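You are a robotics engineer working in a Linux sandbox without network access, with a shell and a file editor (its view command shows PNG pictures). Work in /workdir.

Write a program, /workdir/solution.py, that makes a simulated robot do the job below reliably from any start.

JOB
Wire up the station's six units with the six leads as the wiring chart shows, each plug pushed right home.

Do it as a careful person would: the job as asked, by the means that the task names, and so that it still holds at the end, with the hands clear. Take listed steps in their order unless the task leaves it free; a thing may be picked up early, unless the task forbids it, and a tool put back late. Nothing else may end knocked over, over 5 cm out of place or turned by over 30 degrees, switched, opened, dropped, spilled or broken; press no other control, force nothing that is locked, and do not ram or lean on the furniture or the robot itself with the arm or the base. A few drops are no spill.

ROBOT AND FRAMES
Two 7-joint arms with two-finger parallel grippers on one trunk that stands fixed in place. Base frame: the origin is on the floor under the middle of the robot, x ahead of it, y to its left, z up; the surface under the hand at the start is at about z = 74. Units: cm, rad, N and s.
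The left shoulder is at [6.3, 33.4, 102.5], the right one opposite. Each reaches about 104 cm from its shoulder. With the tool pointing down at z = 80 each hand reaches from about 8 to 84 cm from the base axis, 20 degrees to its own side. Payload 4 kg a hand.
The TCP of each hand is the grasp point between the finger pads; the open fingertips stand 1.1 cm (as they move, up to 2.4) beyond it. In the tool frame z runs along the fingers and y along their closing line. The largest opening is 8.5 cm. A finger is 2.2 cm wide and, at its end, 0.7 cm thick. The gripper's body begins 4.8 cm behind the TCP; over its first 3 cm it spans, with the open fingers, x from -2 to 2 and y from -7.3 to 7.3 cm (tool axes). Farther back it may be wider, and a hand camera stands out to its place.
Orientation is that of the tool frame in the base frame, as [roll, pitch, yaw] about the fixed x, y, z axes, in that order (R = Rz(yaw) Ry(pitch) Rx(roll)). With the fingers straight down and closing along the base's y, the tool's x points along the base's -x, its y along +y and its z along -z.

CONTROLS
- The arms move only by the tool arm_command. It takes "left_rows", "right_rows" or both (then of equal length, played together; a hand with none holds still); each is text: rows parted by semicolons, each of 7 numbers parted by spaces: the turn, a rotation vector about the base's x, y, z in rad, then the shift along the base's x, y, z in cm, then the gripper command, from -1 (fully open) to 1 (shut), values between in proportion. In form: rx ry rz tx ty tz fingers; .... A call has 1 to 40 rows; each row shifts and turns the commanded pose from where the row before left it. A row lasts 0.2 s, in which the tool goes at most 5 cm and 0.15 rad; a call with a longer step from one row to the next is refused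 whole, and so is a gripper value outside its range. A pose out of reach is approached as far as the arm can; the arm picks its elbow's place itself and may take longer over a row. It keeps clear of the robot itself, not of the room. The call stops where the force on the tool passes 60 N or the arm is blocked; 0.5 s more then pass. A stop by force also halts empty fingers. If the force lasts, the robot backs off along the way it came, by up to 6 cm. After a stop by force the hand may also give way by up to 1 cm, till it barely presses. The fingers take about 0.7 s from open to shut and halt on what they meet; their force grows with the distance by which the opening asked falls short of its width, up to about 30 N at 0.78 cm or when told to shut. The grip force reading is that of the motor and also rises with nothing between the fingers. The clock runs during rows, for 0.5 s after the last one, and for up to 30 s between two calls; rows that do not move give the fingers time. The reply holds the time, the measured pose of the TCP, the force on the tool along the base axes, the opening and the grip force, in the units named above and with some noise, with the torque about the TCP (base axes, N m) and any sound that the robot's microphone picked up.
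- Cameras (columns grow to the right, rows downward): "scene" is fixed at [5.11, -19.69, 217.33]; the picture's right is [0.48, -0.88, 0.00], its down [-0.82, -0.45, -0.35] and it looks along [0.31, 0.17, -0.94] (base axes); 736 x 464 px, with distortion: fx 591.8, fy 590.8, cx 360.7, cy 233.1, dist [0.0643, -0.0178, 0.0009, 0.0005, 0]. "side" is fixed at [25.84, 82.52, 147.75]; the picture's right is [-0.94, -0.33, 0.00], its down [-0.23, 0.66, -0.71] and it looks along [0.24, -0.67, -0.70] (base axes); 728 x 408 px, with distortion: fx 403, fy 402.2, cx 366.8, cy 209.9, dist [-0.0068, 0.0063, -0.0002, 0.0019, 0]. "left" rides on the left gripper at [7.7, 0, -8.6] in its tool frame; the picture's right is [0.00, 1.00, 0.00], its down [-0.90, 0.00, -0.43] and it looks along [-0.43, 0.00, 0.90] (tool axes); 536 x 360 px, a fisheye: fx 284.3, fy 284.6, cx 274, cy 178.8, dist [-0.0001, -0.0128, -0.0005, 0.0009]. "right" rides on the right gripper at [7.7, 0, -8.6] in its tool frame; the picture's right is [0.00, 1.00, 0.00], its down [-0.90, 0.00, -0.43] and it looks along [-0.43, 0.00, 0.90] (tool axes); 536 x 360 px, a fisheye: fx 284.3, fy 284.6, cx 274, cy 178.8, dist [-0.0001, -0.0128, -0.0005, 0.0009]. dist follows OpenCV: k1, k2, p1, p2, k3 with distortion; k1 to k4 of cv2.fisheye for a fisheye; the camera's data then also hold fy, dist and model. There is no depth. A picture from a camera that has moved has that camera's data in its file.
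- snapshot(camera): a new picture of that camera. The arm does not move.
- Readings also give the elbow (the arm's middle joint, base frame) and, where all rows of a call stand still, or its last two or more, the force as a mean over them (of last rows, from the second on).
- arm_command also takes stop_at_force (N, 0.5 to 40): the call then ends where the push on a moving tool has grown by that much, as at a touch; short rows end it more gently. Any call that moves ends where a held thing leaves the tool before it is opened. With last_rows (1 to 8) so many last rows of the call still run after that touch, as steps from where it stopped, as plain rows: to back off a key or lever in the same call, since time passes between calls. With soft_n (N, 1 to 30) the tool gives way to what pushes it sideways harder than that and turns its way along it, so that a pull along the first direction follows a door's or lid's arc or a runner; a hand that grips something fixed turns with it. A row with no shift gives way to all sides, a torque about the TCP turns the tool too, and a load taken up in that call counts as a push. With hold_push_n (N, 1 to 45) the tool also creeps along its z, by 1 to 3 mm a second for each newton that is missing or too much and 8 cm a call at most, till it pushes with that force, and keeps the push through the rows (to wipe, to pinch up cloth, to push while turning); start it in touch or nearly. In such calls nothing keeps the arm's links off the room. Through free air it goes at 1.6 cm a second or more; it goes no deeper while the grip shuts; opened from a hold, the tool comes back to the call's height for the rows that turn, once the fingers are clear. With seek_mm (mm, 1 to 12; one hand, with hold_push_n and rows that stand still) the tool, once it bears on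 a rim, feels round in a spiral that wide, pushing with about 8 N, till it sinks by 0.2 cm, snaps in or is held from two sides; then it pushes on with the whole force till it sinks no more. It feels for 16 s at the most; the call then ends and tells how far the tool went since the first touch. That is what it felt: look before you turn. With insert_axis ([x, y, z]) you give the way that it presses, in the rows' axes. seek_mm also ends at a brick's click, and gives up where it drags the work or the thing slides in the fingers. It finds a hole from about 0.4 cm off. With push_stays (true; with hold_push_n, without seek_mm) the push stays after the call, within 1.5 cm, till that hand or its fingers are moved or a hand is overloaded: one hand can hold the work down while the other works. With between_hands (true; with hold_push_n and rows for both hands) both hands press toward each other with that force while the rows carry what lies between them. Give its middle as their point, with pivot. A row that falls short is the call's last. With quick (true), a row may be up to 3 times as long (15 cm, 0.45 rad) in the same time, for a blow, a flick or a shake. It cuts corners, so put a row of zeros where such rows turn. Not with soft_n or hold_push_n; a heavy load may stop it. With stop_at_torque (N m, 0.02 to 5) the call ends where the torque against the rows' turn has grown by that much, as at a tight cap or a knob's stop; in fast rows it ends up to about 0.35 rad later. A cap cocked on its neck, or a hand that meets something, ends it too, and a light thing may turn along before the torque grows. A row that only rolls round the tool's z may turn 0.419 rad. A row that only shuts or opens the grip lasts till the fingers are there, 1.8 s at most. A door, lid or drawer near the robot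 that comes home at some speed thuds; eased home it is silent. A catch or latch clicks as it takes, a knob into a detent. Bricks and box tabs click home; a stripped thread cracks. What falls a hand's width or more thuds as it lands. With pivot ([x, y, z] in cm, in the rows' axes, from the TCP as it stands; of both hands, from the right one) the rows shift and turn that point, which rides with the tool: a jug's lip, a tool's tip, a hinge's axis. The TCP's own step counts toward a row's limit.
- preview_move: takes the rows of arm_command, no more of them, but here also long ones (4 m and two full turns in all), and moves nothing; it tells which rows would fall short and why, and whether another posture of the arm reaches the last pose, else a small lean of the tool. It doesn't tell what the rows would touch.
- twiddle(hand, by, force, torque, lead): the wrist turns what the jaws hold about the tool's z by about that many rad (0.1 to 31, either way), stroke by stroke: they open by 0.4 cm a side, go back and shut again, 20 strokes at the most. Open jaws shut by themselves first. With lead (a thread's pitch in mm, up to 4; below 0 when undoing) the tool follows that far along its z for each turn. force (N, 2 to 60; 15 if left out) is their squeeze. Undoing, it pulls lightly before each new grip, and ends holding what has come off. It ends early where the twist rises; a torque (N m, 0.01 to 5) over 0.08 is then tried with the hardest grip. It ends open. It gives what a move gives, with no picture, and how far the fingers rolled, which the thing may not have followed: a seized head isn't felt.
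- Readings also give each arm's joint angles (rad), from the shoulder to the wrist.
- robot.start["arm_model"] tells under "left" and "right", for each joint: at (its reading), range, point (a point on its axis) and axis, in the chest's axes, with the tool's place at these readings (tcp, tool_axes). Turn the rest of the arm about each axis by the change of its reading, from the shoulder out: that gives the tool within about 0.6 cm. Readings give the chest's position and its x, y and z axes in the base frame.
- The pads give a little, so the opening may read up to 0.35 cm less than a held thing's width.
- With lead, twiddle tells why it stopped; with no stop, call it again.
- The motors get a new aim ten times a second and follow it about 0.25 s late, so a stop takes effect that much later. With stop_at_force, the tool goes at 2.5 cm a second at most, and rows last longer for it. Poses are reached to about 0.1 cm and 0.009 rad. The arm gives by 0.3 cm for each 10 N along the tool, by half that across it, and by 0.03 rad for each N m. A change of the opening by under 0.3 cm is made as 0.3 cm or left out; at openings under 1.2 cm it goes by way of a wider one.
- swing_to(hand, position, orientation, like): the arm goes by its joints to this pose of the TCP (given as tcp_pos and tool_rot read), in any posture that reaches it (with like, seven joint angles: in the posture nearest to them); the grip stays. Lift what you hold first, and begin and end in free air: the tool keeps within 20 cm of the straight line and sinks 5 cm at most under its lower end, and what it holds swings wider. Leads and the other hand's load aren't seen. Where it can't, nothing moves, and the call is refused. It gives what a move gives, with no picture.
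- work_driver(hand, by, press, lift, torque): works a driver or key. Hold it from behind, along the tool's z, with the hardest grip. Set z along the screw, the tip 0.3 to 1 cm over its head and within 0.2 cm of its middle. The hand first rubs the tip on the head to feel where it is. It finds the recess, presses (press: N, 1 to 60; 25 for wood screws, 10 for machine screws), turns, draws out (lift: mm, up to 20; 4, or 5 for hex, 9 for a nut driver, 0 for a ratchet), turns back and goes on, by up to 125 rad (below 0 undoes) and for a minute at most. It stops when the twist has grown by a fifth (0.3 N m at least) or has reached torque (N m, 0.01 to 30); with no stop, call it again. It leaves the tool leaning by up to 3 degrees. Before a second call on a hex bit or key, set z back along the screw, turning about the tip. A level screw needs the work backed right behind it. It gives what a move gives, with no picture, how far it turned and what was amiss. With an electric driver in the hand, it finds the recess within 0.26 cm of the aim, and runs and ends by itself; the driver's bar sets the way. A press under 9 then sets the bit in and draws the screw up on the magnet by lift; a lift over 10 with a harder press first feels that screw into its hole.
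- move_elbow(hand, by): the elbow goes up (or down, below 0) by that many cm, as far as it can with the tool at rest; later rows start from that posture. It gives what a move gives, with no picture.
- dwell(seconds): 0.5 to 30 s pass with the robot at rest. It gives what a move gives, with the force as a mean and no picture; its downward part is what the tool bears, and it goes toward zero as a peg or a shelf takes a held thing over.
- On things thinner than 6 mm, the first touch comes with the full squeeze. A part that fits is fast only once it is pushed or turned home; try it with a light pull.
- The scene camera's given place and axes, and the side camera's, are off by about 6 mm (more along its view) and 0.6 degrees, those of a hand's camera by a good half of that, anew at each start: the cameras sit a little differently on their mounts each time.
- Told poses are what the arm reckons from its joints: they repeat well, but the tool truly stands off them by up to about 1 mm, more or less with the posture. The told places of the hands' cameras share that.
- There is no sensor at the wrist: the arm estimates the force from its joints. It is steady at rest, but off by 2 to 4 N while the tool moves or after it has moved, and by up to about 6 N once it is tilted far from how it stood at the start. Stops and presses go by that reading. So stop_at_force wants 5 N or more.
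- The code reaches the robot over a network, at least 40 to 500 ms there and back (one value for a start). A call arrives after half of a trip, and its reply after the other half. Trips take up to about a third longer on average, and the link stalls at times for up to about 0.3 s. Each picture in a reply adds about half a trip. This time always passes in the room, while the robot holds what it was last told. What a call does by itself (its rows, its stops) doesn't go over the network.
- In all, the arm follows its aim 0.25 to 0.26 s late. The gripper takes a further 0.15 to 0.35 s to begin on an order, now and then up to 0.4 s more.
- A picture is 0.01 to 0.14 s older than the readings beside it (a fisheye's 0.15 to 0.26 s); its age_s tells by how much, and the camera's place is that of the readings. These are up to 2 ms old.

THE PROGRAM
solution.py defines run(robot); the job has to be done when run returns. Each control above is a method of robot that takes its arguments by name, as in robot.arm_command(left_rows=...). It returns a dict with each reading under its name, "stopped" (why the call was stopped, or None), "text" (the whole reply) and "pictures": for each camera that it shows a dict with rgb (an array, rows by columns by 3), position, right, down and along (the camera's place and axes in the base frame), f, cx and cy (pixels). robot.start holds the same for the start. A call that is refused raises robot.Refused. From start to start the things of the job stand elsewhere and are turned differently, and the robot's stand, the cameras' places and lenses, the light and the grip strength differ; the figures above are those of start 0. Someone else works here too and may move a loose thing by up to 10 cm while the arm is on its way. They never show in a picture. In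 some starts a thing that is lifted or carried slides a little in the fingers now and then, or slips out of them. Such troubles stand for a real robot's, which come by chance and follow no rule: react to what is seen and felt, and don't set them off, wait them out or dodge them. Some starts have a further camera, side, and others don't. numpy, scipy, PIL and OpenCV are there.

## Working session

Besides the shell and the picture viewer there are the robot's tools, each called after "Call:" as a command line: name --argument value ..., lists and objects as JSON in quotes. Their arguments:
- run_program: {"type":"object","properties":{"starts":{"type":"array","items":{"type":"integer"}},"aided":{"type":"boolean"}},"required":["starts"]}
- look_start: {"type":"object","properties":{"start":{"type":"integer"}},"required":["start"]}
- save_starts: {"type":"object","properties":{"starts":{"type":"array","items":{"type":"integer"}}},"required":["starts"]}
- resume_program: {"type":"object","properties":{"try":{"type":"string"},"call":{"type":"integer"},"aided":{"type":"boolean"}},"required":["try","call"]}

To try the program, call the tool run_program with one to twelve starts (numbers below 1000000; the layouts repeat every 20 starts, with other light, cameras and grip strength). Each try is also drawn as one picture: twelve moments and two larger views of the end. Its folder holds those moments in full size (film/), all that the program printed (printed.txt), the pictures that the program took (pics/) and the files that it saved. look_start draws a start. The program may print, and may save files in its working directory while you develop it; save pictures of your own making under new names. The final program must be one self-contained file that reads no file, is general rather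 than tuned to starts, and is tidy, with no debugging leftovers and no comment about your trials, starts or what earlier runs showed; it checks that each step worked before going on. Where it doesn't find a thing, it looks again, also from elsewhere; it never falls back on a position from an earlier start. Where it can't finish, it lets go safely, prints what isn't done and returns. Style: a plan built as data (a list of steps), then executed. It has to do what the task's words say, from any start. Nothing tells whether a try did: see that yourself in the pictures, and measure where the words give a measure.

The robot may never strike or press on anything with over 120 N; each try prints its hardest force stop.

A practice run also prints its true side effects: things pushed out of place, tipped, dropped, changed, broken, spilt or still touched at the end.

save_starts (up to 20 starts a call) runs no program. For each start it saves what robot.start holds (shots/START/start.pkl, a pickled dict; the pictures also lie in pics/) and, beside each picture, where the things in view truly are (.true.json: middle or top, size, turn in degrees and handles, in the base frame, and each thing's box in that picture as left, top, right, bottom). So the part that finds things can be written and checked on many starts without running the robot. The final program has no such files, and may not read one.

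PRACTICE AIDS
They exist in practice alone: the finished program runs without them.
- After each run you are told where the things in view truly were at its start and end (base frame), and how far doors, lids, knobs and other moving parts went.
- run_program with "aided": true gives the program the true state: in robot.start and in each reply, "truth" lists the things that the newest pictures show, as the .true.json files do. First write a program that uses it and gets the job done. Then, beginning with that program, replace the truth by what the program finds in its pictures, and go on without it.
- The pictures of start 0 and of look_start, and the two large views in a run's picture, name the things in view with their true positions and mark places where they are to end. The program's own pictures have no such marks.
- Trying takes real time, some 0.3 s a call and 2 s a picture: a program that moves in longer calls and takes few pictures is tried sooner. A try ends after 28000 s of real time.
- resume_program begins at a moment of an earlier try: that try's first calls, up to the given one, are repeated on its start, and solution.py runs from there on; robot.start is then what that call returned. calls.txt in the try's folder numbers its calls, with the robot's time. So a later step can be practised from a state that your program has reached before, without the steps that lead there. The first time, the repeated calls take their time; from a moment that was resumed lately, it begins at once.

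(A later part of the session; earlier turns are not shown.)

Call:
run_program --starts '[2,7,9,13,15,18]' --aided true

```text
start 2: the program ran to its end; ended at 1388 s after 785 calls; force stops 0; side effects: none; picture: runs/020_start2/film.png
truly, at the start (base frame, cm): yellow lead middle [45.4, 15.8, 74.4]; yellow plug middle [45.2, 31.5, 74.8], turned -5.0 degrees; yellow plug middle [46.4, 0.0, 74.7], turned -177.0 degrees; white lead middle [42.0, 23.8, 74.4]; white plug middle [41.1, 39.8, 74.7], turned 5.0 degrees; white plug middle [43.6, 7.7, 74.7], turned -173.0 degrees; red lead middle [33.7, 18.4, 74.2]; red plug middle [35.0, 34.2, 74.6], turned -4.0 degrees; red plug middle [32.8, 2.4, 74.6], turned 176.0 degrees; green lead middle [47.9, -19.1, 74.2]; green plug middle [51.7, -3.7, 74.5], turned -14.0 degrees; green plug middle [44.0, -34.6, 74.5], turned 166.0 degrees; orange lead middle [37.1, -17.8, 74.2]; orange plug middle [39.6, -2.0, 74.6], turned -9.0 degrees; orange plug middle [34.6, -33.6, 74.6], turned 171.0 degrees; black lead middle [39.4, -30.0, 74.3]
truly, at the end (base frame, cm): yellow lead middle [47.7, 31.4, 76.4]; yellow plug middle [55.5, 36.5, 78.0], turned -90.0 degrees; yellow plug middle [55.5, 26.5, 78.0], turned -89.0 degrees; white lead middle [48.5, 25.1, 76.2]; white plug middle [47.3, 41.4, 74.7], turned -129.0 degrees; white plug middle [46.0, 8.7, 74.8], turned -112.0 degrees; red lead middle [38.0, 19.5, 74.3]; red plug middle [42.2, 35.1, 74.6], turned -24.0 degrees; red plug middle [33.4, 4.0, 74.6], turned 156.0 degrees; green lead middle [48.7, -11.1, 76.7]; green plug middle [55.2, 0.7, 78.0], turned -90.0 degrees; green plug middle [55.2, -22.5, 78.0], turned -91.0 degrees; orange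 lead middle [37.1, -17.8, 74.2]; orange plug middle [39.6, -2.0, 74.6], turned -9.0 degrees; orange plug middle [34.6, -33.6, 74.6], turned 171.0 degrees; black lead middle [39.4, -30.0, 74.3]
w> w> y~ y~ y~ y~ y~ y~ y+ y~ y+ w~ !(plug does not lie flat) w@ !(plug does not lie flat) w@ !(plug does not lie flat) w@ !(plug does not lie flat) w@ !(plug does not lie flat) w@ !(plug does not lie flat) w@ !(plug does not lie flat) w@ !(plug does not lie flat) Could not connect the white lead: the plug does not lie flat.
g~ !(he plug does not go in) g+ g~ g+ Not plugged in: white in SWITCH 3, white in INTERFACE NET, red in SUPPLY 12 V, red in INTERFACE DC, orange in SUPPLY 24 V, orange in DRIVER DC, black in DRIVER STOP, black in STOP LAMP IN
t 1388.1

start 7: the program ran to its end; ended at 950 s after 594 calls; force stops 0; side effects: none; picture: runs/020_start7/film.png
truly, at the start (base frame, cm): yellow lead middle [50.5, 32.3, 74.4]; yellow plug middle [57.5, 46.7, 74.7], turned -20.0 degrees; yellow plug middle [46.6, 16.1, 74.7], turned 160.0 degrees; white lead middle [33.5, 21.6, 74.3]; white plug middle [36.5, 36.8, 74.7], turned 10.0 degrees; white plug middle [24.9, 8.5, 74.7], turned 146.0 degrees; red lead middle [33.9, 11.0, 74.4]; red plug middle [28.8, 26.0, 74.6], turned 17.0 degrees; red plug middle [39.5, -4.1, 74.6], turned -163.0 degrees; green lead middle [43.3, -18.9, 74.2]; green plug middle [47.2, -3.5, 74.5], turned -14.0 degrees; green plug middle [39.2, -34.4, 74.5], turned 165.0 degrees; orange lead middle [43.8, -31.2, 74.2]; orange plug middle [47.7, -15.7, 74.6], turned -14.0 degrees; orange plug middle [39.9, -46.7, 74.6], turned 166.0 degrees; black lead middle [27.9, -17.7, 74.2]
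truly, at the end (base frame, cm): yellow lead middle [42.0, 33.4, 77.0]; yellow plug middle [50.5, 36.5, 78.0], turned -90.0 degrees; yellow plug middle [50.5, 26.5, 78.0], turned -90.0 degrees; white lead middle [42.2, 14.4, 76.1]; white plug middle [50.5, 18.5, 78.0], turned -90.0 degrees; white plug middle [50.5, 9.3, 78.0], turned -90.0 degrees; red lead middle [36.2, 10.1, 74.7]; red plug middle [28.9, 22.5, 74.6], turned 48.0 degrees; red plug middle [30.9, -1.7, 74.6], turned 123.0 degrees; green lead middle [43.7, -11.0, 76.7]; green plug middle [50.3, 0.7, 78.0], turned -90.0 degrees; green plug middle [50.3, -22.5, 78.0], turned -90.0 degrees; orange lead middle [33.6, -38.7, 74.3]; orange plug middle [34.6, -23.4, 74.6], turned -17.0 degrees; orange plug middle [40.0, -51.6, 74.6], turned -132.0 degrees; black lead middle [27.9, -17.7, 74.2]
w> !( take hold of the lead) y~ y+ y~ y+ r> !(came down on something) w~ w~ w+ w~ w+ r> r> o> g~ !(he plug does not go in) g+ g~ !(plug does not lie flat) g@ g+ Not plugged in: red in SUPPLY 12 V, red in INTERFACE DC, orange in SUPPLY 24 V, orange in DRIVER DC, black in DRIVER STOP, black in STOP LAMP IN
t 949.5

start 9: the program ran to its end; ended at 874 s after 586 calls; force stops 0; side effects: none; picture: runs/020_start9/film.png
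truly, at the start (base frame, cm): yellow lead middle [59.3, 7.6, 74.3]; yellow plug middle [60.4, 23.9, 74.7], turned -4.0 degrees; yellow plug middle [58.2, -8.6, 74.7], turned 176.0 degrees; white lead middle [48.9, 9.9, 74.3]; white plug middle [45.9, 25.8, 74.7], turned 11.0 degrees; white plug middle [52.3, -6.0, 74.7], turned -169.0 degrees; red lead middle [45.2, -2.6, 74.2]; red plug middle [45.2, 13.3, 74.6], turned 1.0 degrees; red plug middle [45.7, -18.7, 74.6], turned -179.0 degrees; green lead middle [59.6, -41.3, 74.2]; green plug middle [57.0, -25.6, 74.5], turned 9.0 degrees; green plug middle [62.1, -57.1, 74.5], turned -171.0 degrees; orange lead middle [50.9, -37.3, 74.2]; orange plug middle [49.1, -21.4, 74.6], turned 7.0 degrees; orange plug middle [52.8, -53.1, 74.6], turned -173.0 degrees; black lead middle [48.5, -45.0, 74.2]
truly, at the end (base frame, cm): yellow lead middle [62.9, 9.8, 76.0]; yellow plug middle [59.9, 23.8, 74.7], turned 53.0 degrees; yellow plug middle [53.3, 4.7, 75.2], turned 164.0 degrees; white lead middle [57.1, -1.4, 76.5]; white plug middle [65.5, 3.5, 78.0], turned -90.0 degrees; white plug middle [65.6, -5.7, 78.0], turned -90.0 degrees; red lead middle [45.3, -2.6, 74.2]; red plug middle [44.9, 13.3, 74.6], turned 5.0 degrees; red plug middle [45.7, -18.7, 74.6], turned -179.0 degrees; green lead middle [58.9, -25.8, 77.0]; green plug middle [65.2, -14.3, 78.0], turned -89.0 degrees; green plug middle [65.3, -37.5, 78.0], turned -90.0 degrees; orange lead middle [50.8, -37.3, 74.2]; orange plug middle [49.0, -21.4, 74.6], turned 6.0 degrees; orange plug middle [52.8, -53.1, 74.6], turned -173.0 degrees; black lead middle [48.4, -45.0, 74.2]
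y~ !(plug does not lie flat) y@ !(plug does not lie flat) y@ !(plug does not lie flat) y@ !(plug does not lie flat) y@ !(plug does not lie flat) y@ !(plug does not lie flat) y@ !(plug does not lie flat) y@ !(plug does not lie flat) Could not connect the yellow lead: the plug does not lie flat.
y> w~ w+ w~ w+ g~ g+ g~ g+ Not plugged in: yellow in CAMERA NET, yellow in SWITCH 1, red in SUPPLY 12 V, red in INTERFACE DC, orange in SUPPLY 24 V, orange in DRIVER DC, black in DRIVER STOP, black in STOP LAMP IN
t 873.6

start 13: the program ran to its end; ended at 755 s after 448 calls; force stops 0; side effects: none; picture: runs/020_start13/film.png
truly, at the start (base frame, cm): yellow lead middle [66.6, 31.7, 74.3]; yellow plug middle [70.9, 47.4, 74.7], turned -15.0 degrees; yellow plug middle [62.3, 16.1, 74.7], turned 165.0 degrees; white lead middle [57.6, 17.0, 74.3]; white plug middle [55.9, 33.1, 74.7], turned 6.0 degrees; white plug middle [59.6, 0.8, 74.7], turned -174.0 degrees; red lead middle [49.1, 32.4, 74.2]; red plug middle [51.5, 48.1, 74.6], turned -8.0 degrees; red plug middle [47.0, 16.4, 74.6], turned 172.0 degrees; green lead middle [63.0, -18.2, 74.2]; green plug middle [65.7, -2.5, 74.5], turned -10.0 degrees; green plug middle [60.2, -34.0, 74.5], turned 170.0 degrees; orange lead middle [60.1, -25.1, 74.7]; orange plug middle [58.2, -9.2, 74.6], turned 7.0 degrees; orange plug middle [62.0, -40.9, 74.6], turned -174.0 degrees; black lead middle [47.5, -16.3, 74.2]
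truly, at the end (base frame, cm): yellow lead middle [62.0, 32.8, 76.5]; yellow plug middle [70.5, 36.5, 78.0], turned -90.0 degrees; yellow plug middle [70.6, 26.5, 78.0], turned -90.0 degrees; white lead middle [62.0, 14.7, 76.6]; white plug middle [70.5, 18.5, 78.0], turned -90.0 degrees; white plug middle [70.5, 9.3, 78.0], turned -90.0 degrees; red lead middle [49.1, 32.4, 74.2]; red plug middle [51.5, 48.1, 74.6], turned -8.0 degrees; red plug middle [47.0, 16.4, 74.6], turned 172.0 degrees; green lead middle [64.4, -10.7, 76.8]; green plug middle [70.2, 0.6, 78.0], turned -88.0 degrees; green plug middle [70.2, -22.5, 78.1], turned -90.0 degrees; orange lead middle [63.7, -27.7, 75.3]; orange plug middle [61.8, -13.7, 74.9], turned -137.0 degrees; orange plug middle [55.1, -39.6, 74.6], turned -48.0 degrees; black lead middle [47.4, -16.3, 74.2]
w> w> y~ y+ y~ y+ w~ w+ w~ w+ o> g~ g+ g~ !(he plug does not go in) g+ Not plugged in: red in SUPPLY 12 V, red in INTERFACE DC, orange in SUPPLY 24 V, orange in DRIVER DC, black in DRIVER STOP, black in STOP LAMP IN
t 754.8

start 15: the program ran to its end; ended at 1098 s after 603 calls; force stops 0; side effects: none; picture: runs/020_start15/film.png
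truly, at the start (base frame, cm): yellow lead middle [64.6, 16.0, 74.3]; yellow plug middle [66.0, 32.3, 74.7], turned -4.0 degrees; yellow plug middle [63.2, -0.1, 74.7], turned 175.0 degrees; white lead middle [52.6, 18.7, 74.3]; white plug middle [52.9, 34.9, 74.7], turned -1.0 degrees; white plug middle [52.6, 2.4, 74.7], turned 179.0 degrees; red lead middle [44.1, 26.8, 74.2]; red plug middle [45.1, 42.7, 74.6], turned -3.0 degrees; red plug middle [43.4, 10.8, 74.6], turned 177.0 degrees; green lead middle [53.9, -21.0, 74.2]; green plug middle [53.7, -5.1, 74.5], turned 0.0 degrees; green plug middle [53.9, -37.0, 74.5], turned -180.0 degrees; orange lead middle [49.2, -27.2, 74.2]; orange plug middle [49.1, -11.2, 74.6], turned 0.0 degrees; orange plug middle [49.3, -43.2, 74.6], turned -180.0 degrees; black lead middle [43.1, -20.1, 74.2]
truly, at the end (base frame, cm): yellow lead middle [56.1, 26.1, 75.3]; yellow plug middle [65.5, 36.4, 78.0], turned -87.0 degrees; yellow plug middle [57.7, 10.8, 74.7], turned -167.0 degrees; white lead middle [57.2, 14.7, 76.1]; white plug middle [65.5, 18.5, 78.0], turned -90.0 degrees; white plug middle [65.5, 9.3, 78.0], turned -90.0 degrees; red lead middle [44.1, 26.9, 74.2]; red plug middle [45.2, 42.7, 74.6], turned -3.0 degrees; red plug middle [43.4, 10.8, 74.6], turned 177.0 degrees; green lead middle [58.8, -10.8, 77.1]; green plug middle [65.2, 0.7, 78.0], turned -89.0 degrees; green plug middle [65.2, -22.5, 78.0], turned -90.0 degrees; orange lead middle [49.1, -27.2, 74.2]; orange plug middle [49.2, -11.1, 74.6], turned 0.0 degrees; orange plug middle [49.3, -43.2, 74.6], turned -179.0 degrees; black lead middle [43.1, -20.1, 74.2]
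w> y~ y+ !(lead caught or slipped) POP y+ y~ !(plug does not lie flat) y@ !(plug does not lie flat) y@ !(plug does not lie flat) y@ !(plug does not lie flat) y@ !(plug does not lie flat) y@ !(plug does not lie flat) Could not connect the yellow lead: the plug does not lie flat.
w~ w+ w~ w+ g~ g+ g~ g+ Not plugged in: yellow in SWITCH 1, red in SUPPLY 12 V, red in INTERFACE DC, orange in SUPPLY 24 V, orange in DRIVER DC, black in DRIVER STOP, black in STOP LAMP IN
t 1097.4

start 18: the program ran to its end; ended at 745 s after 447 calls; force stops 0; side effects: none; picture: runs/020_start18/film.png
truly, at the start (base frame, cm): yellow lead middle [57.0, 15.0, 74.3]; yellow plug middle [59.0, 31.2, 74.7], turned -7.0 degrees; yellow plug middle [55.1, -1.1, 74.7], turned 173.0 degrees; white lead middle [60.7, 32.8, 74.3]; white plug middle [59.6, 49.0, 74.7], turned 5.0 degrees; white plug middle [62.2, 16.6, 74.7], turned -175.0 degrees; red lead middle [40.9, 12.8, 74.2]; red plug middle [41.8, 28.6, 74.6], turned -2.0 degrees; red plug middle [40.5, -3.3, 74.6], turned 178.0 degrees; green lead middle [59.2, -10.5, 74.2]; green plug middle [62.5, 5.0, 74.5], turned -12.0 degrees; green plug middle [55.8, -26.2, 74.5], turned 168.0 degrees; orange lead middle [58.1, -28.3, 74.2]; orange plug middle [62.7, -13.0, 74.6], turned -17.0 degrees; orange plug middle [53.5, -43.6, 74.6], turned 163.0 degrees; black lead middle [45.2, -27.0, 74.2]
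truly, at the end (base frame, cm): yellow lead middle [57.0, 32.7, 76.1]; yellow plug middle [65.5, 36.5, 78.0], turned -90.0 degrees; yellow plug middle [65.6, 26.5, 78.0], turned -90.0 degrees; white lead middle [57.4, 14.5, 76.0]; white plug middle [65.5, 18.5, 78.0], turned -90.0 degrees; white plug middle [65.5, 9.3, 78.0], turned -90.0 degrees; red lead middle [40.9, 12.8, 74.2]; red plug middle [41.8, 28.6, 74.6], turned -2.0 degrees; red plug middle [40.5, -3.3, 74.6], turned 178.0 degrees; green lead middle [58.8, -10.8, 76.9]; green plug middle [65.2, 0.7, 78.0], turned -89.0 degrees; green plug middle [65.2, -22.5, 78.0], turned -90.0 degrees; orange lead middle [46.8, -24.2, 74.2]; orange plug middle [48.0, -8.7, 74.6], turned -22.0 degrees; orange plug middle [51.6, -38.9, 74.6], turned -156.0 degrees; black lead middle [44.9, -27.0, 74.2]
w> w> y~ y+ y~ y+ w~ w+ w~ w+ o> g~ !(he plug does not go in) g+ g~ g+ Not plugged in: red in SUPPLY 12 V, red in INTERFACE DC, orange in SUPPLY 24 V, orange in DRIVER DC, black in DRIVER STOP, black in STOP LAMP IN
t 744.5
```

```bash
cd /workdir && ls && wc -l src/*
```

```text
base.py
build.py
crop.py
e1.py
e10.py
e11.py
e12.py
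e2.py
e3.py
e4.py
e5.py
e8.py
ed.py
fm.py
lay.txt
mont.py
mp.py
old
p1.py
pics
pv.py
q1.py
rows.pkl
runs
shots
sol.py
solution.py
src
start0
t1.py
t10.py
t11.py
t12.py
t13.py
t14.py
t15.py
t2.py
t3.py
t4.py
t5.py
t6.py
t7.py
t8.py
t9.py
tr.py
v
v.png
v1.png
   99 src/a_head.py
   67 src/b_view.py
  115 src/c_station.py
  139 src/d_arms.py
  251 src/e_plugs.py
  151 src/f_grasps.py
  589 src/g_job.py
   26 src/z_dev.py
 1437 total
```

```bash
cd /workdir && cat src/g_job.py
```

```text
# ---------------------------------------------------------------- the work

CARRY_HEIGHT = 8.0  # a held plug is lifted this far, clear of the plugs that are already in
PUSH = 28  # N, to seat a plug
HOME_GAP = 0.1  # a plug that is seen to stand out farther than this is pressed again
SURE = 0.72  # how well a plug's silhouette has to fit, to be surely no piece of cord
TRIES = 16  # for one lead
READY_PLACES = [(46, 33, 34), (46, 20, 34), (46, 45, 34), (38, 33, 34), (46, 33, 42), (52, 28, 38)]
# Views of the sockets: the point looked at (y from the middle of a hand's half of the row), distance, yaw, tilt.
SOCKET_VIEWS = [(0.5, 27, 0.0, 0.2), (12.5, 21, 0.0, 0.4), (4.5, 24, -0.6, 0.4), (-9.5, 24, 0.6, 0.4),
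                (-17.5, 21, 0.0, 0.4)]
# Views of the table: the camera's distance before the row, and from the row's middle.
TABLE_VIEWS = [(22, 24), (20, 36), (24, 14), (27, 30), (16, 19)]

# What a plug is moved for: its socket (None: it is only in the way), the lead's other loose plug, the table's pictures,
# and whether the cord is to be stretched out.
Errand = namedtuple("Errand", "socket other pictures stretch")


def remedy(history):
    """What to do with a plug, after these outcomes of the tries so far.

    A bunched-up cord twists and tips its plug over; stretched out, it turns the plug back.
    """
    if history[-1:] == ["tipped"] or history[-2:] == ["refused", "refused"]:
        return "stretch"
    return "tow" if history[-2:] == ["missed", "missed"] else "put in"


class Wiring:
    """The steps of the job, and what is known about the station as it goes on."""

    def __init__(self, robot):
        self.robot, self.arms = robot, Arms(robot)
        self.station, self.seated = None, set()
        self.dice = np.random.default_rng(0)

    def free_sockets(self, colour):
        """The lead's sockets that still lack their plug, from left to right."""
        return sorted(set(CHART[colour]) - self.seated, key=lambda name: -self.station.sockets[name][1])

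    def anchor(self, colour):
        """Where the cord of a lead that is plugged in at one end comes down to the table, or None."""
        for name in self.seated.intersection(CHART[colour]):
            return self.station.sockets[name] - 10 * self.station.axes[:, 0]
        return None

    def among_loops(self, points):
        return any(self.station.under_loop(colour, points, 1.0).any() for colour in CHART
                   if not self.free_sockets(colour))

    # ------------------------------------------------------------ moving and looking

    def go(self, **poses):
        """Opens the hands and moves the named ones to their poses. A hand that is not named gets out of the way."""
        rows = {}
        for hand in HANDS:
            self.arms.opening[hand] = FULL_OPENING
            pose = poses.get(hand, (np.array([40.0, 52.0 * SIDE[hand], TABLE_Z + 30]), tool_axes(0, 0)))
            rows[hand] = self.arms.rows(hand, [pose]) + [np.zeros(6)]
        if self.arms.send(rows):
            raise Setback("a hand was stopped on its way")

    def get_ready(self):
        """Brings both arms into the working posture. The robot does not find a way to every place."""
        for hand in HANDS:
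            for x, y, z in READY_PLACES * 2:
                if not self.arms.in_posture(hand):
                    with contextlib.suppress(self.robot.Refused):
                        self.arms.swing(hand, np.array([x, y * SIDE[hand], TABLE_Z + z]))
            if not self.arms.in_posture(hand):
                raise Setback("the %s arm does not get into its working posture" % hand)

    def obstacles(self, but=()):
        """The units and the plugs that are in, as boxes in the station's frame."""
        places = [self.station.to_own(self.station.sockets[name]) for name in self.seated if name not in but]
        return np.array([*unit_boxes(), *[(place - (4.6, 0.9, 0.8), place + (0, 0.9, 0.8)) for place in places]])

    def look(self, hand, but=()):
        place, axes = self.arms.pose(hand)
        solids = [self.station.to_base(corners(*box)) for box in self.obstacles(but)]
        solids += [place + corners(*box) @ axes.T for box in hand_boxes(self.arms.width(hand))[:-2]]
        return Layers(self.arms.look(hand), self.station, solids)

    def view_from(self, hand, target, offset, tilt):
        """The hand's pose for a look at the target from about that offset, as near to it as the arm reaches."""
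        poses = [camera_pose(target + self.station.axes @ (offset - back * X), self.station.yaw, tilt + back / 24)
                 for back in (0, 2, -2, 4, -4, 6, 8, 10)]
        return max(poses, key=lambda pose: min(self.arms.reach_to_spare(hand, pose), 1.0))

    def best_hand(self, poses):
        """The hand that has the most reach to spare at these poses."""
        return max(HANDS, key=lambda hand: min(self.arms.reach_to_spare(hand, pose) for pose in poses))

    def gap(self, pose, opening):
        """How far the hand would be from the units and the plugs that are in."""
        points = pose[0] + hand_points(round(opening, 1)) @ pose[1].T
        return gap_to_boxes(self.station.to_own(points), self.obstacles())

    def look_at_table(self, number):
        before, aside = TABLE_VIEWS[number % len(TABLE_VIEWS)]
        poses = {hand: camera_pose(self.station.to_base([-before, aside * SIDE[hand], 36]), self.station.yaw, -0.05)
                 for hand in HANDS}
        self.go(**poses)
        if not all(map(self.arms.in_posture, HANDS)):
            self.get_ready()
            self.go(**poses)
        TAG[0] = 'survey'  # DEV
        return [self.look(hand) for hand in HANDS]

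    # ------------------------------------------------------------ getting to know the station

    def find_station(self):
        views = [View(self.robot.start["pictures"][hand]) for hand in HANDS]
        for x, y in ((40, 22), (50, 30), (34, 12)):
            self.station, fit = find_station(views)
            log('station', self.station.origin.round(2), round(fit, 2))  # DEV
            if fit > 0.4:
                return
            self.go(**{hand: (np.array([x, y * SIDE[hand], TABLE_Z + 34]), tool_axes(0, 0)) for hand in HANDS})
            views = [self.arms.look(hand) for hand in HANDS]
        raise Setback("the row of units is not in sight")

    def feel_table(self):
        """Touches a bare spot of the table with each hand, to learn its height."""
        pictures, heights = self.look_at_table(0), []
        for hand in HANDS:
            anywhere = Plug(COLOURS[0], self.station.to_base([20, 24 * SIDE[hand], 0]), 0.0, 0.0, 0.0, 0.0)
            spots = grid(self.station.to_base([0, 24 * SIDE[hand], 0]), *self.station.axes.T[:2],
                         np.arange(-22.0, -7), np.arange(-20.0, 21)).reshape(-1, 3)
            room = Clutter(pictures, self.station, anywhere, stereo=False).room("any", spots)
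            poses = [(spot + fingertip(1.5) * Z, tool_axes(self.station.yaw, 0)) for spot in spots]
            spare = np.array([self.arms.reach_to_spare(hand, pose) for pose in poses])
            pose = poses[np.argmax(np.minimum(room, 3.5) + 0.15 * np.minimum(spare, 15))]
            self.go(**{hand: raised(pose, 14)})
            self.arms.opening[hand] = 1.5
            self.arms.move(hand, raised(pose, 5), step=2.0)
            if self.arms.creep(hand, raised(pose, -3), step=0.3):
                heights.append(self.arms.pose(hand)[0][2] - fingertip(1.5))
            self.arms.move(hand, raised(pose, 14))
        log('table', heights)  # DEV
        if not heights:
            raise Setback("no table under the hands")
        table = np.mean([height for height in heights if height < min(heights) + 0.25])
        self.station = Station(*self.station.origin[:2], self.station.yaw, table)

    def measure_sockets(self):
        views = {hand: [] for hand in HANDS}
        for shift in (0.0, 4.0, -4.0):
            for y, distance, yaw, tilt in SOCKET_VIEWS:
                yaw += self.station.yaw
                sight = distance * tool_axes(yaw, tilt) @ (-0.31, 0, 0.95)
                self.go(**{hand: camera_pose(self.station.to_base([0, 21.5 * SIDE[hand] + y + shift, SOCKET_HEIGHT])
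                                             - sight, yaw, tilt) for hand in HANDS})
                TAG[0] = 'cal'  # DEV
                for hand in HANDS:
                    views[hand].append(self.arms.look(hand))
            self.station, self.arms.mount, seen = calibrate(self.station, views)
            log('sockets', self.station.origin.round(2), round(self.station.yaw, 4), len(seen))  # DEV
            pickle.dump((self.station.origin, self.station.yaw, self.station.sockets), open('station.pk', 'wb'))  # DEV
            if len(seen) >= len(SOCKETS) - 1:
                return
        if len(seen) < len(SOCKETS) / 2:
            raise Setback("the sockets are not where the units' model has them")

    # ------------------------------------------------------------ finding a plug and a grasp

    def loose_plugs(self, colour, pictures, view):
        """The lead's loose plugs from left to right, and the newest pictures. Looks further if some do not show."""
        count, found = len(self.free_sockets(colour)), []
        for more in range(len(TABLE_VIEWS)):
            pictures = self.look_at_table(view + more) if more else pictures
            found += [((plug.score > SURE) + plug.score - np.linalg.norm(plug.place - layers.view.place) / 100, plug)
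                      for layers in pictures for plug in find_plugs(layers, self.station, colour)]
            plugs = []
            for _, plug in sorted(found, key=lambda pair: -pair[0]):
                if len(plugs) < count and all(np.linalg.norm(plug.place - other.place) > 3.5 for other in plugs):
                    plugs.append(plug)
            if sum(plug.score > SURE for plug in plugs) == count:
                break
        log('##', colour, [(self.station.to_own(p.place)[:2].round(1).tolist(), round(float(p.yaw), 2), round(float(p.score), 2)) for p in plugs])  # DEV
        plugs = [plug for plug in plugs if plug.score > SURE] or plugs or [self.far_end(colour, pictures)]
        return sorted(plugs, key=lambda plug: -plug.place[1]), pictures

    def far_end(self, colour, pictures):
        """A stand-in for a plug that does not show: the point of the lead that is farthest from its sockets."""
        root = self.anchor(colour)
        root = self.station.sockets[CHART[colour][0]] if root is None else root
        clutter = Clutter(pictures, self.station, Plug(colour, root, 0.0, 0.0, 0.0, 0.0), stereo=False)
        pieces, count = ndimage.label(ndimage.binary_dilation(clutter.own, iterations=8))
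        if not count:
            raise Setback("the %s lead is not in sight" % colour)
        cells = clutter.spots[clutter.own & (pieces == np.bincount(pieces[clutter.own]).argmax())]
        end = cells[np.linalg.norm(cells - root, axis=1).argmax()]
        return Plug(colour, end + KINDS[colour].height / 2 * Z, math.atan2(*(end - root)[1::-1]), 0.0, 0.0, 0.0)

    def inspect(self, hand, plug):
        """Looks at a plug from two sides. Returns its pose and what lies round it."""
        self.go(**{hand: self.view_from(hand, plug.place, np.array([-1.0, 0.0, 24.0]), -0.15)})
        TAG[0] = 'over'  # DEV
        pictures = [self.look(hand)]
        if plug.score:
            plug, doubtful = fit_plug(plug, pictures, margins=(1.2, 0.5)), plug.score < SURE
            if plug.score < 0.5 and not doubtful:
                raise Setback("the plug is not where it was")
        sides = [self.view_from(hand, plug.place, np.array([-9.0, 9.0 * side, 22.0]), 0.0) for side in (1, -1)]
        self.go(**{hand: max(sides, key=lambda pose: self.arms.reach_to_spare(hand, pose))})
        TAG[0] = 'aside'  # DEV
        pictures.append(self.look(hand))
        if plug.score:
            flat = fit_plug(plug, pictures, margins=(0.5,))
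            propped = fit_plug(flat, pictures, (0, 1, 2, 3, 4), margins=(0.5,))
            plug = propped if propped.score > flat.score + 0.06 else flat
            log('  fit %.2f %.2f' % (flat.score, propped.score), truth_of(plug))  # DEV
        pickle.dump((tuple(plug), self.seated), open('plug%03d.pk' % (_N[0] - 1), 'wb'))  # DEV
        return plug, Clutter(pictures, self.station, plug, stereo=True)

    def at_socket(self, grasp, socket, out=0.0, up=0.0):
        """The hand's pose that has the plug in line with the socket, that far out of it and above it."""
        place = self.station.sockets[socket] - (grasp.plug.kind.length / 2 + out) * self.station.axes[:, 0]
        return grasp.carrying(place + up * Z, self.station.axes)

    def body_grasp(self, plug, socket, hands, clutter=None):
        """The best grasp by the plug's body with which one of the hands can put it in, or None."""
        for grasp in body_grasps(plug, self.station.origin[2]) if abs(plug.yaw) < 3.0 else []:
            home = self.at_socket(grasp, socket)
            poses = (grasp.pose, raised(grasp.pose, CARRY_HEIGHT), home, self.at_socket(grasp, socket, 6, 4))
            for hand in hands:
                if (min(self.arms.reach_to_spare(hand, pose) for pose in poses) > 0
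                        and (clutter is None or body_is_free(grasp, clutter))
                        and self.gap(grasp.pose, grasp.opening) > 0.4 and self.gap(home, plug.kind.width + 1) > 0.1):
                    return grasp._replace(hand=hand)
        return None

    def draw_out(self, grasp):
        """The hand's pose once it has drawn the plug out from under what lies on it, and away from the row.

        Among the loops of finished leads the fingers would hook one, so there they only go up.
        """
        shift = -3.5 * ahead(grasp.plug.yaw) @ self.station.axes
        x = self.station.to_own(grasp.plug.place)[0]
        shift[0] = max(min(shift[0], -9 - x), min(-27 - x, 0), -12)
        path = np.linspace(grasp.pose[0], grasp.pose[0] + self.station.axes @ shift, 8)
        return path[0 if self.among_loops(path) else -1] + 1.6 * Z, grasp.pose[1]

    def can_take(self, grasp):
        """Whether the hand can get to this grasp and draw the plug out, clear of the units."""
        drawn = self.draw_out(grasp)
        halfway = (grasp.pose[0] + drawn[0]) / 2, drawn[1]
        return (min(self.arms.reach_to_spare(grasp.hand, pose) for pose in (grasp.pose, drawn)) > 0
                and min(self.gap(pose, grasp.opening) for pose in (grasp.pose, halfway, drawn)) > 0.4
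                and self.arms.can_follow(grasp.hand, raised(grasp.pose, 12), grasp.pose, drawn))

    def cord_grasp(self, hand, plug, clutter, chance):
        """The best grasp by the cord near the plug; chance varies the choice."""
        roots = [self.station.sockets[name] for name in CHART[plug.colour] if name in self.seated]
        spots = [spot for spot in clutter.cord_spots(18) if all(np.linalg.norm(spot[0] - root) > 12 for root in roots)]
        grasps = [grasp._replace(hand=hand, cost=grasp.cost + chance * self.dice.random()
< truncated lines 259-322 >
...*poses, step=step) or self.arms.width(hand) < 0.05:
            raise Setback("the lead caught or slipped")

    def release(self, hand, opening):
        self.arms.grip(hand, opening)
        place, axes = self.arms.aim[hand]
        self.arms.move(hand, (place - 3 * axes[:, 2], axes), step=1.0)
        self.arms.move(hand, (np.array([*self.arms.aim[hand][0][:2], self.station.origin[2] + 16]), axes))

    def let_go(self):
        """Sets down whatever a hand holds, and raises the hand."""
        for hand in HANDS:
            (place, axes), shut = self.arms.aim[hand], self.arms.opening[hand] == 0
            if shut and self.arms.width(hand) > 0.05 and place[2] > self.station.origin[2] + 3.2:
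                self.arms.creep(hand, (np.array([*place[:2], self.station.origin[2] + 2.9]), axes))
            if shut or place[2] < TABLE_Z + 13:
                self.release(hand, self.arms.width(hand) + 1.0 if shut else self.arms.opening[hand])

    def lay_down(self, grasp, errand):
        """Carries what the hand holds to a clear spot, and lets go of it there."""
        hand, pose = grasp.hand, self.clear_spot(grasp, errand)
        place, axes = self.arms.aim[hand]
        self.carry(hand, (np.array([*place[:2], pose[0][2] + CARRY_HEIGHT]), axes), raised(pose, CARRY_HEIGHT))
        TAG[0] = 'tow'; self.arms.look(hand)  # DEV
        self.arms.creep(hand, raised(pose, 0.2))
        self.release(hand, grasp.opening)

    def tow(self, grasp, errand):
        """Takes a lead by its cord, and moves the plug to a clear spot."""
        self.take(grasp)
        self.carry(grasp.hand, raised(grasp.pose, 1.6), self.draw_out(grasp), step=0.5)
        self.lay_down(grasp, errand)

    def push_home(self, grasp, socket):
        """Feels the held plug into the socket and pushes. Returns whether it snapped in or holds fast."""
        arms, hand, kind, inward = self.arms, grasp.hand, grasp.plug.kind, self.station.axes[:, 0]
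        before = self.at_socket(grasp, socket, kind.nose[0] + 0.4)
        nose = self.station.sockets[socket] - 0.4 * inward - before[0]
        arms.heard("snap")
        for width in (5, 9):
            arms.reach(hand, before, step=1.0)
            arms.rest(hand, 2, hold_push_n=PUSH, seek_mm=width, insert_axis=inward.tolist(), pivot=nose.tolist())
            log('  seek', 'snap' in arms.sounds, (arms.pose(hand)[0] - self.at_socket(grasp, socket)[0]).round(2))  # DEV
            if arms.heard("snap"):
                return True
            place, axes = arms.aim[hand]
            arms.move(hand, (place + 3.5 * inward, axes), step=0.25, stop_at_force=PUSH)
            log('  push', 'snap' in arms.sounds, (arms.pose(hand)[0] - self.at_socket(grasp, socket)[0]).round(2))  # DEV
            if arms.heard("snap"):
                return True
            TAG[0] = 'nosnap'; arms.look(hand)  # DEV
            place, axes = arms.aim[hand]
            if arms.move(hand, (place - 2.0 * inward, axes), step=0.25, stop_at_force=TOUCH) and arms.width(hand) > 0.5:
                log('  holds')  # DEV
                arms.move(hand, (place + 3.5 * inward, axes), step=0.25, stop_at_force=PUSH)
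                return True
            if arms.width(hand) < 0.5:
                raise Setback("the plug slipped out of the fingers")
        return False

    def put_in(self, grasp, errand):
        """Takes a plug by its body and seats it. A plug that does not go in is laid down again."""
        hand, kind, socket = grasp.hand, grasp.plug.kind, errand.socket
        width = self.take(grasp)
        on_its_side = kind.height - 0.13 < width < (kind.width + kind.height) / 2
        on_an_edge = kind.width + 0.22 < width < math.hypot(kind.width, kind.height) + 0.1
        if not kind.round and (on_its_side or on_an_edge):
            raise Setback("the plug does not lie flat", "tipped")
        if not kind.width - 0.13 < width < kind.width + (0.13 if kind.round else 0.23):
            raise Setback("the fingers hold something else than the plug's body")
        lifted = raised(grasp.pose, CARRY_HEIGHT)
        clear = lifted[0] - max(self.station.to_own(grasp.plug.place)[0] + 8, 0) * self.station.axes[:, 0], lifted[1]
        self.carry(hand, lifted, clear, self.at_socket(grasp, socket, 6, 4), self.at_socket(grasp, socket, 4))
        TAG[0] = 'held'; self.arms.look(hand)  # DEV
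        if not self.push_home(grasp, socket):
            self.carry(hand, self.at_socket(grasp, socket, 6), step=0.5)
            self.lay_down(grasp, errand)
            raise Setback("the plug does not go in", "refused")
        self.seated.add(socket)
        self.release(hand, kind.width + 1.0)

    # ------------------------------------------------------------ checking a plug

    def plug_in_socket(self, colour, socket):
        """Looks down on a socket. Returns the hand that looked, and the plug in the socket or None."""
        kind, station = KINDS[colour], self.station
        home = Plug(colour, station.sockets[socket] - kind.length / 2 * station.axes[:, 0], station.yaw, 0.0, 0.0, 0.0)
        for offset in ((-3.5, 0.0, 21.0), (-3.0, 3.5, 22.0), (-3.0, -3.5, 22.0)):
            choices = [(hand, camera_pose(home.place + station.axes @ offset, station.yaw + yaw, 0.0))
                       for yaw in (0.0, 0.7, -0.7, 1.4, -1.4) for hand in HANDS]
            hand, pose = max(choices, key=lambda choice: min(self.arms.reach_to_spare(*choice), 1.0)
                             + 0.01 * self.arms.reach_to_spare(choice[0], choices[0][1]))
            self.go(**{hand: pose})
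            TAG[0] = 'seated'  # DEV
            plug = fit_plug(home, [self.look(hand, but=[socket])])
            log('  seated', socket, '%.2f' % plug.score, (plug.place - home.place).round(2), truth_of(home))  # DEV
            if (plug.score > (0.3 if colour == "black" else 0.55) and np.linalg.norm(plug.place - home.place) < 1.0
                    and abs(plug.yaw - home.yaw) < 0.3):
                return hand, plug
        return hand, None

    def check(self, colour, socket):
        """Makes sure that the plug is right home; if not, straightens it and presses it again.

        Returns whether it was home at once.
        """
        for presses, pitch in enumerate((0.0, 0.05, -0.05)):
            hand, plug = self.plug_in_socket(colour, socket)
            if plug is None:
                self.seated.discard(socket)
                return False
            out = (self.station.sockets[socket] - plug.place) @ self.station.axes[:, 0] - plug.kind.length / 2
            if out < HOME_GAP:
                return presses == 0
            plug = plug._replace(place=plug.place - 2 * pitch * Z, pitch=pitch)
            grasp = body_grasps(plug, plug.place[2] - plug.kind.height / 2 - 0.2)[0]._replace(hand=hand)
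            self.take(grasp)
            self.arms.move(hand, self.at_socket(grasp, socket, out), spin=0.04)
            self.arms.move(hand, self.at_socket(grasp, socket, -3.3), step=0.25, stop_at_force=PUSH + 4 * presses)
            log('  pressed', 'snap' in self.arms.sounds)  # DEV
            self.release(hand, grasp.opening)
            if not self.arms.heard("snap") and out < 2 * HOME_GAP:
                return presses == 0
        return False

    def take_stock(self):
        """After the sound of a plug coming out, finds which one it was."""
        if self.arms.heard("pop"):
            mark('POP')  # DEV
            for colour, sockets in CHART.items():
                for socket in self.seated.intersection(sockets):
                    self.check(colour, socket)

    # ------------------------------------------------------------ the steps

    def attempt(self, action, *arguments):
        """Tries an action. Returns its outcome, or the setback that it met, with the hands free again."""
        if self.arms.reply['t'] > 1500: raise TimeUp()  # DEV
        try:
            self.take_stock()
            return action(*arguments)
        except (Setback, self.robot.Refused, ValueError, IndexError, cv2.error) as error:
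            log('  SETBACK', repr(error), '' if isinstance(error, Setback) else traceback.format_exc()); mark('!(%s)' % str(error)[-22:])  # DEV
            self.let_go()
            return error if isinstance(error, Setback) else Setback(str(error))

    def move_one_aside(self, colour, number):
        """Moves one end of a loose lead away from where this lead will hang. Returns whether none lay there."""
        pictures, step = self.look_at_table(number), 0.2
        spots = grid(self.station.to_base([0, 0, CORD / 2]), *self.station.axes.T[:2],
                     np.arange(-20, -1.5, step), np.arange(-50, 50, step))
        seen = [layers.labels_at(spots)[self.station.under_loop(colour, spots)] for layers in pictures]
        others = [other for index, other in enumerate(COLOURS) if other != colour and self.anchor(other) is None
                  and max(np.sum(labels == index) for labels in seen) * step ** 2 > 4 * CORD]
        log('#### room for', colour, others)  # DEV
        if not others:
            return True
        plugs, pictures = self.loose_plugs(others[number % len(others)], pictures, number)
        plugs.sort(key=lambda plug: -self.station.to_own(plug.place)[0])
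        hand = self.best_hand([(plugs[0].place + 2 * Z, tool_axes(0, 0)), (plugs[0].place + 14 * Z, tool_axes(0, 0))])
        grasp = self.cord_grasp(hand, *self.inspect(hand, plugs[0]), 0.7 * number)
        self.tow(grasp, Errand(None, plugs[1] if len(plugs) > 1 else None, pictures, False))
        mark(grasp.plug.colour[0] + '>')  # DEV
        return False

    def make_room(self, colour):
        """Clears the table where this lead will hang, so that no other lead is caught under it."""
        setbacks = 0
        for _ in range(6):
            outcome = self.attempt(self.move_one_aside, colour, setbacks)
            if outcome is True:
                return
            setbacks += isinstance(outcome, Setback)

    def choose_plug(self, plugs, misses):
        """Which of a lead's loose plugs comes next, and its socket."""
        free = self.free_sockets(plugs[0].colour)
        if len(plugs) < len(free):
            free = [min(free, key=lambda name: np.linalg.norm(self.station.sockets[name] - plugs[0].place))]
        pairs = list(zip(plugs, free))
        # The end that has to go outward comes first: it draws the other end along.
        if sum(plug.place[1] - self.station.sockets[name][1] for plug, name in pairs) > 0:
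            pairs.reverse()
        pairs.sort(key=lambda pair: self.body_grasp(*pair, HANDS) is None)
        return pairs[misses // 2 % len(pairs)]

    def advance(self, colour, history):
        """Does the next thing for a lead: puts a plug in, or first moves it. Returns which it did."""
        misses, what = history.count("missed"), remedy(history)
        plugs, pictures = self.loose_plugs(colour, self.look_at_table(misses), misses)
        plug, socket = self.choose_plug(plugs, misses)
        other = next((other for other in plugs if other is not plug), None)
        errand = Errand(socket, other, pictures, what == "stretch")
        poses = [(plug.place + 2 * Z, tool_axes(plug.yaw, 0.1)), (plug.place + 14 * Z, tool_axes(0, 0))]
        if self.body_grasp(plug, socket, HANDS):
            poses.append((self.station.sockets[socket] + 2 * Z, tool_axes(self.station.yaw, 0.15)))
        hand = self.best_hand(poses)
        plug, clutter = self.inspect(hand, plug)
        if what == "put in" and plug.score > 0.55:
            grasp = self.body_grasp(plug, socket, [hand], clutter)
            if grasp and self.arms.can_follow(hand, raised(grasp.pose, 12), grasp.pose):
                log('  body', hand, socket, 'cost %.2f lean %.1f open %.1f' % (grasp.cost, grasp.plug.roll, grasp.opening))  # DEV
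                self.put_in(grasp, errand)
                self.check(colour, socket)
                mark(colour[0] + '+')  # DEV
                return "in" if socket in self.seated else "refused"
        self.tow(self.cord_grasp(hand, plug, clutter, 0.5 * len(history)), errand)
        mark(colour[0] + '~@'[errand.stretch])  # DEV
        return "moved"

    def connect(self, colour):
        """Puts both plugs of a lead in."""
        history, trouble = [], Setback("the plugs cannot be brought to their sockets")
        for _ in range(TRIES):
            if not self.free_sockets(colour):
                return
            outcome = self.attempt(self.advance, colour, history)
            if isinstance(outcome, Setback):
                outcome, trouble = outcome.sort, outcome
            history = [] if outcome == "in" else history + [outcome]
        if self.free_sockets(colour):
            raise trouble

    def check_all(self):
        """Looks at every plug and mends what is amiss, until one round finds all of them home."""
        for _ in range(4):
            self.arms.heard("pop")
            doubtful = [colour for colour, sockets in CHART.items() for socket in sockets
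                        if socket in self.seated and self.attempt(self.check, colour, socket) is not True]
            amiss = [colour for colour in CHART if colour in doubtful or self.free_sockets(colour)]
            if not amiss:
                return
            mark('amiss %s' % amiss)  # DEV
            for colour in amiss:
                self.attempt(self.connect, colour)
        raise Setback("not seen to be right home: " + ", ".join(amiss))


Step = namedtuple("Step", "title action arguments vital")


def make_plan():
    plan = [Step("get the arms ready", Wiring.get_ready, (), True),
            Step("find the station", Wiring.find_station, (), True),
            Step("feel the table's height", Wiring.feel_table, (), True),
            Step("measure the sockets", Wiring.measure_sockets, (), True)]
    for colour in ("yellow", "white", "green", "orange", "black", "red"):
        plan += [Step("make room for the %s lead" % colour, Wiring.make_room, (colour,), False),
                 Step("connect the %s lead" % colour, Wiring.connect, (colour,), False)]
    return plan + [Step("check every plug", Wiring.check_all, (), False),
                   Step("take the hands away", Wiring.go, (), False)]


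def run(robot):
    wiring = Wiring(robot)
    for step in make_plan():
        try:
            step.action(wiring, *step.arguments)
        except TimeUp: print('TIME UP'); wiring.go(); break  # DEV
        except (Setback, robot.Refused) as error:
            print("Could not %s: %s." % (step.title, error))
            wiring.let_go()
            if step.vital:
                break
    missing = ["%s in %s %s" % (colour, *name) for colour, names in CHART.items() for name in names
               if name not in wiring.seated]
    print("Not plugged in: " + ", ".join(missing) if missing else "All twelve plugs are in.")
    print('t', wiring.arms.reply['t'])  # DEV
```

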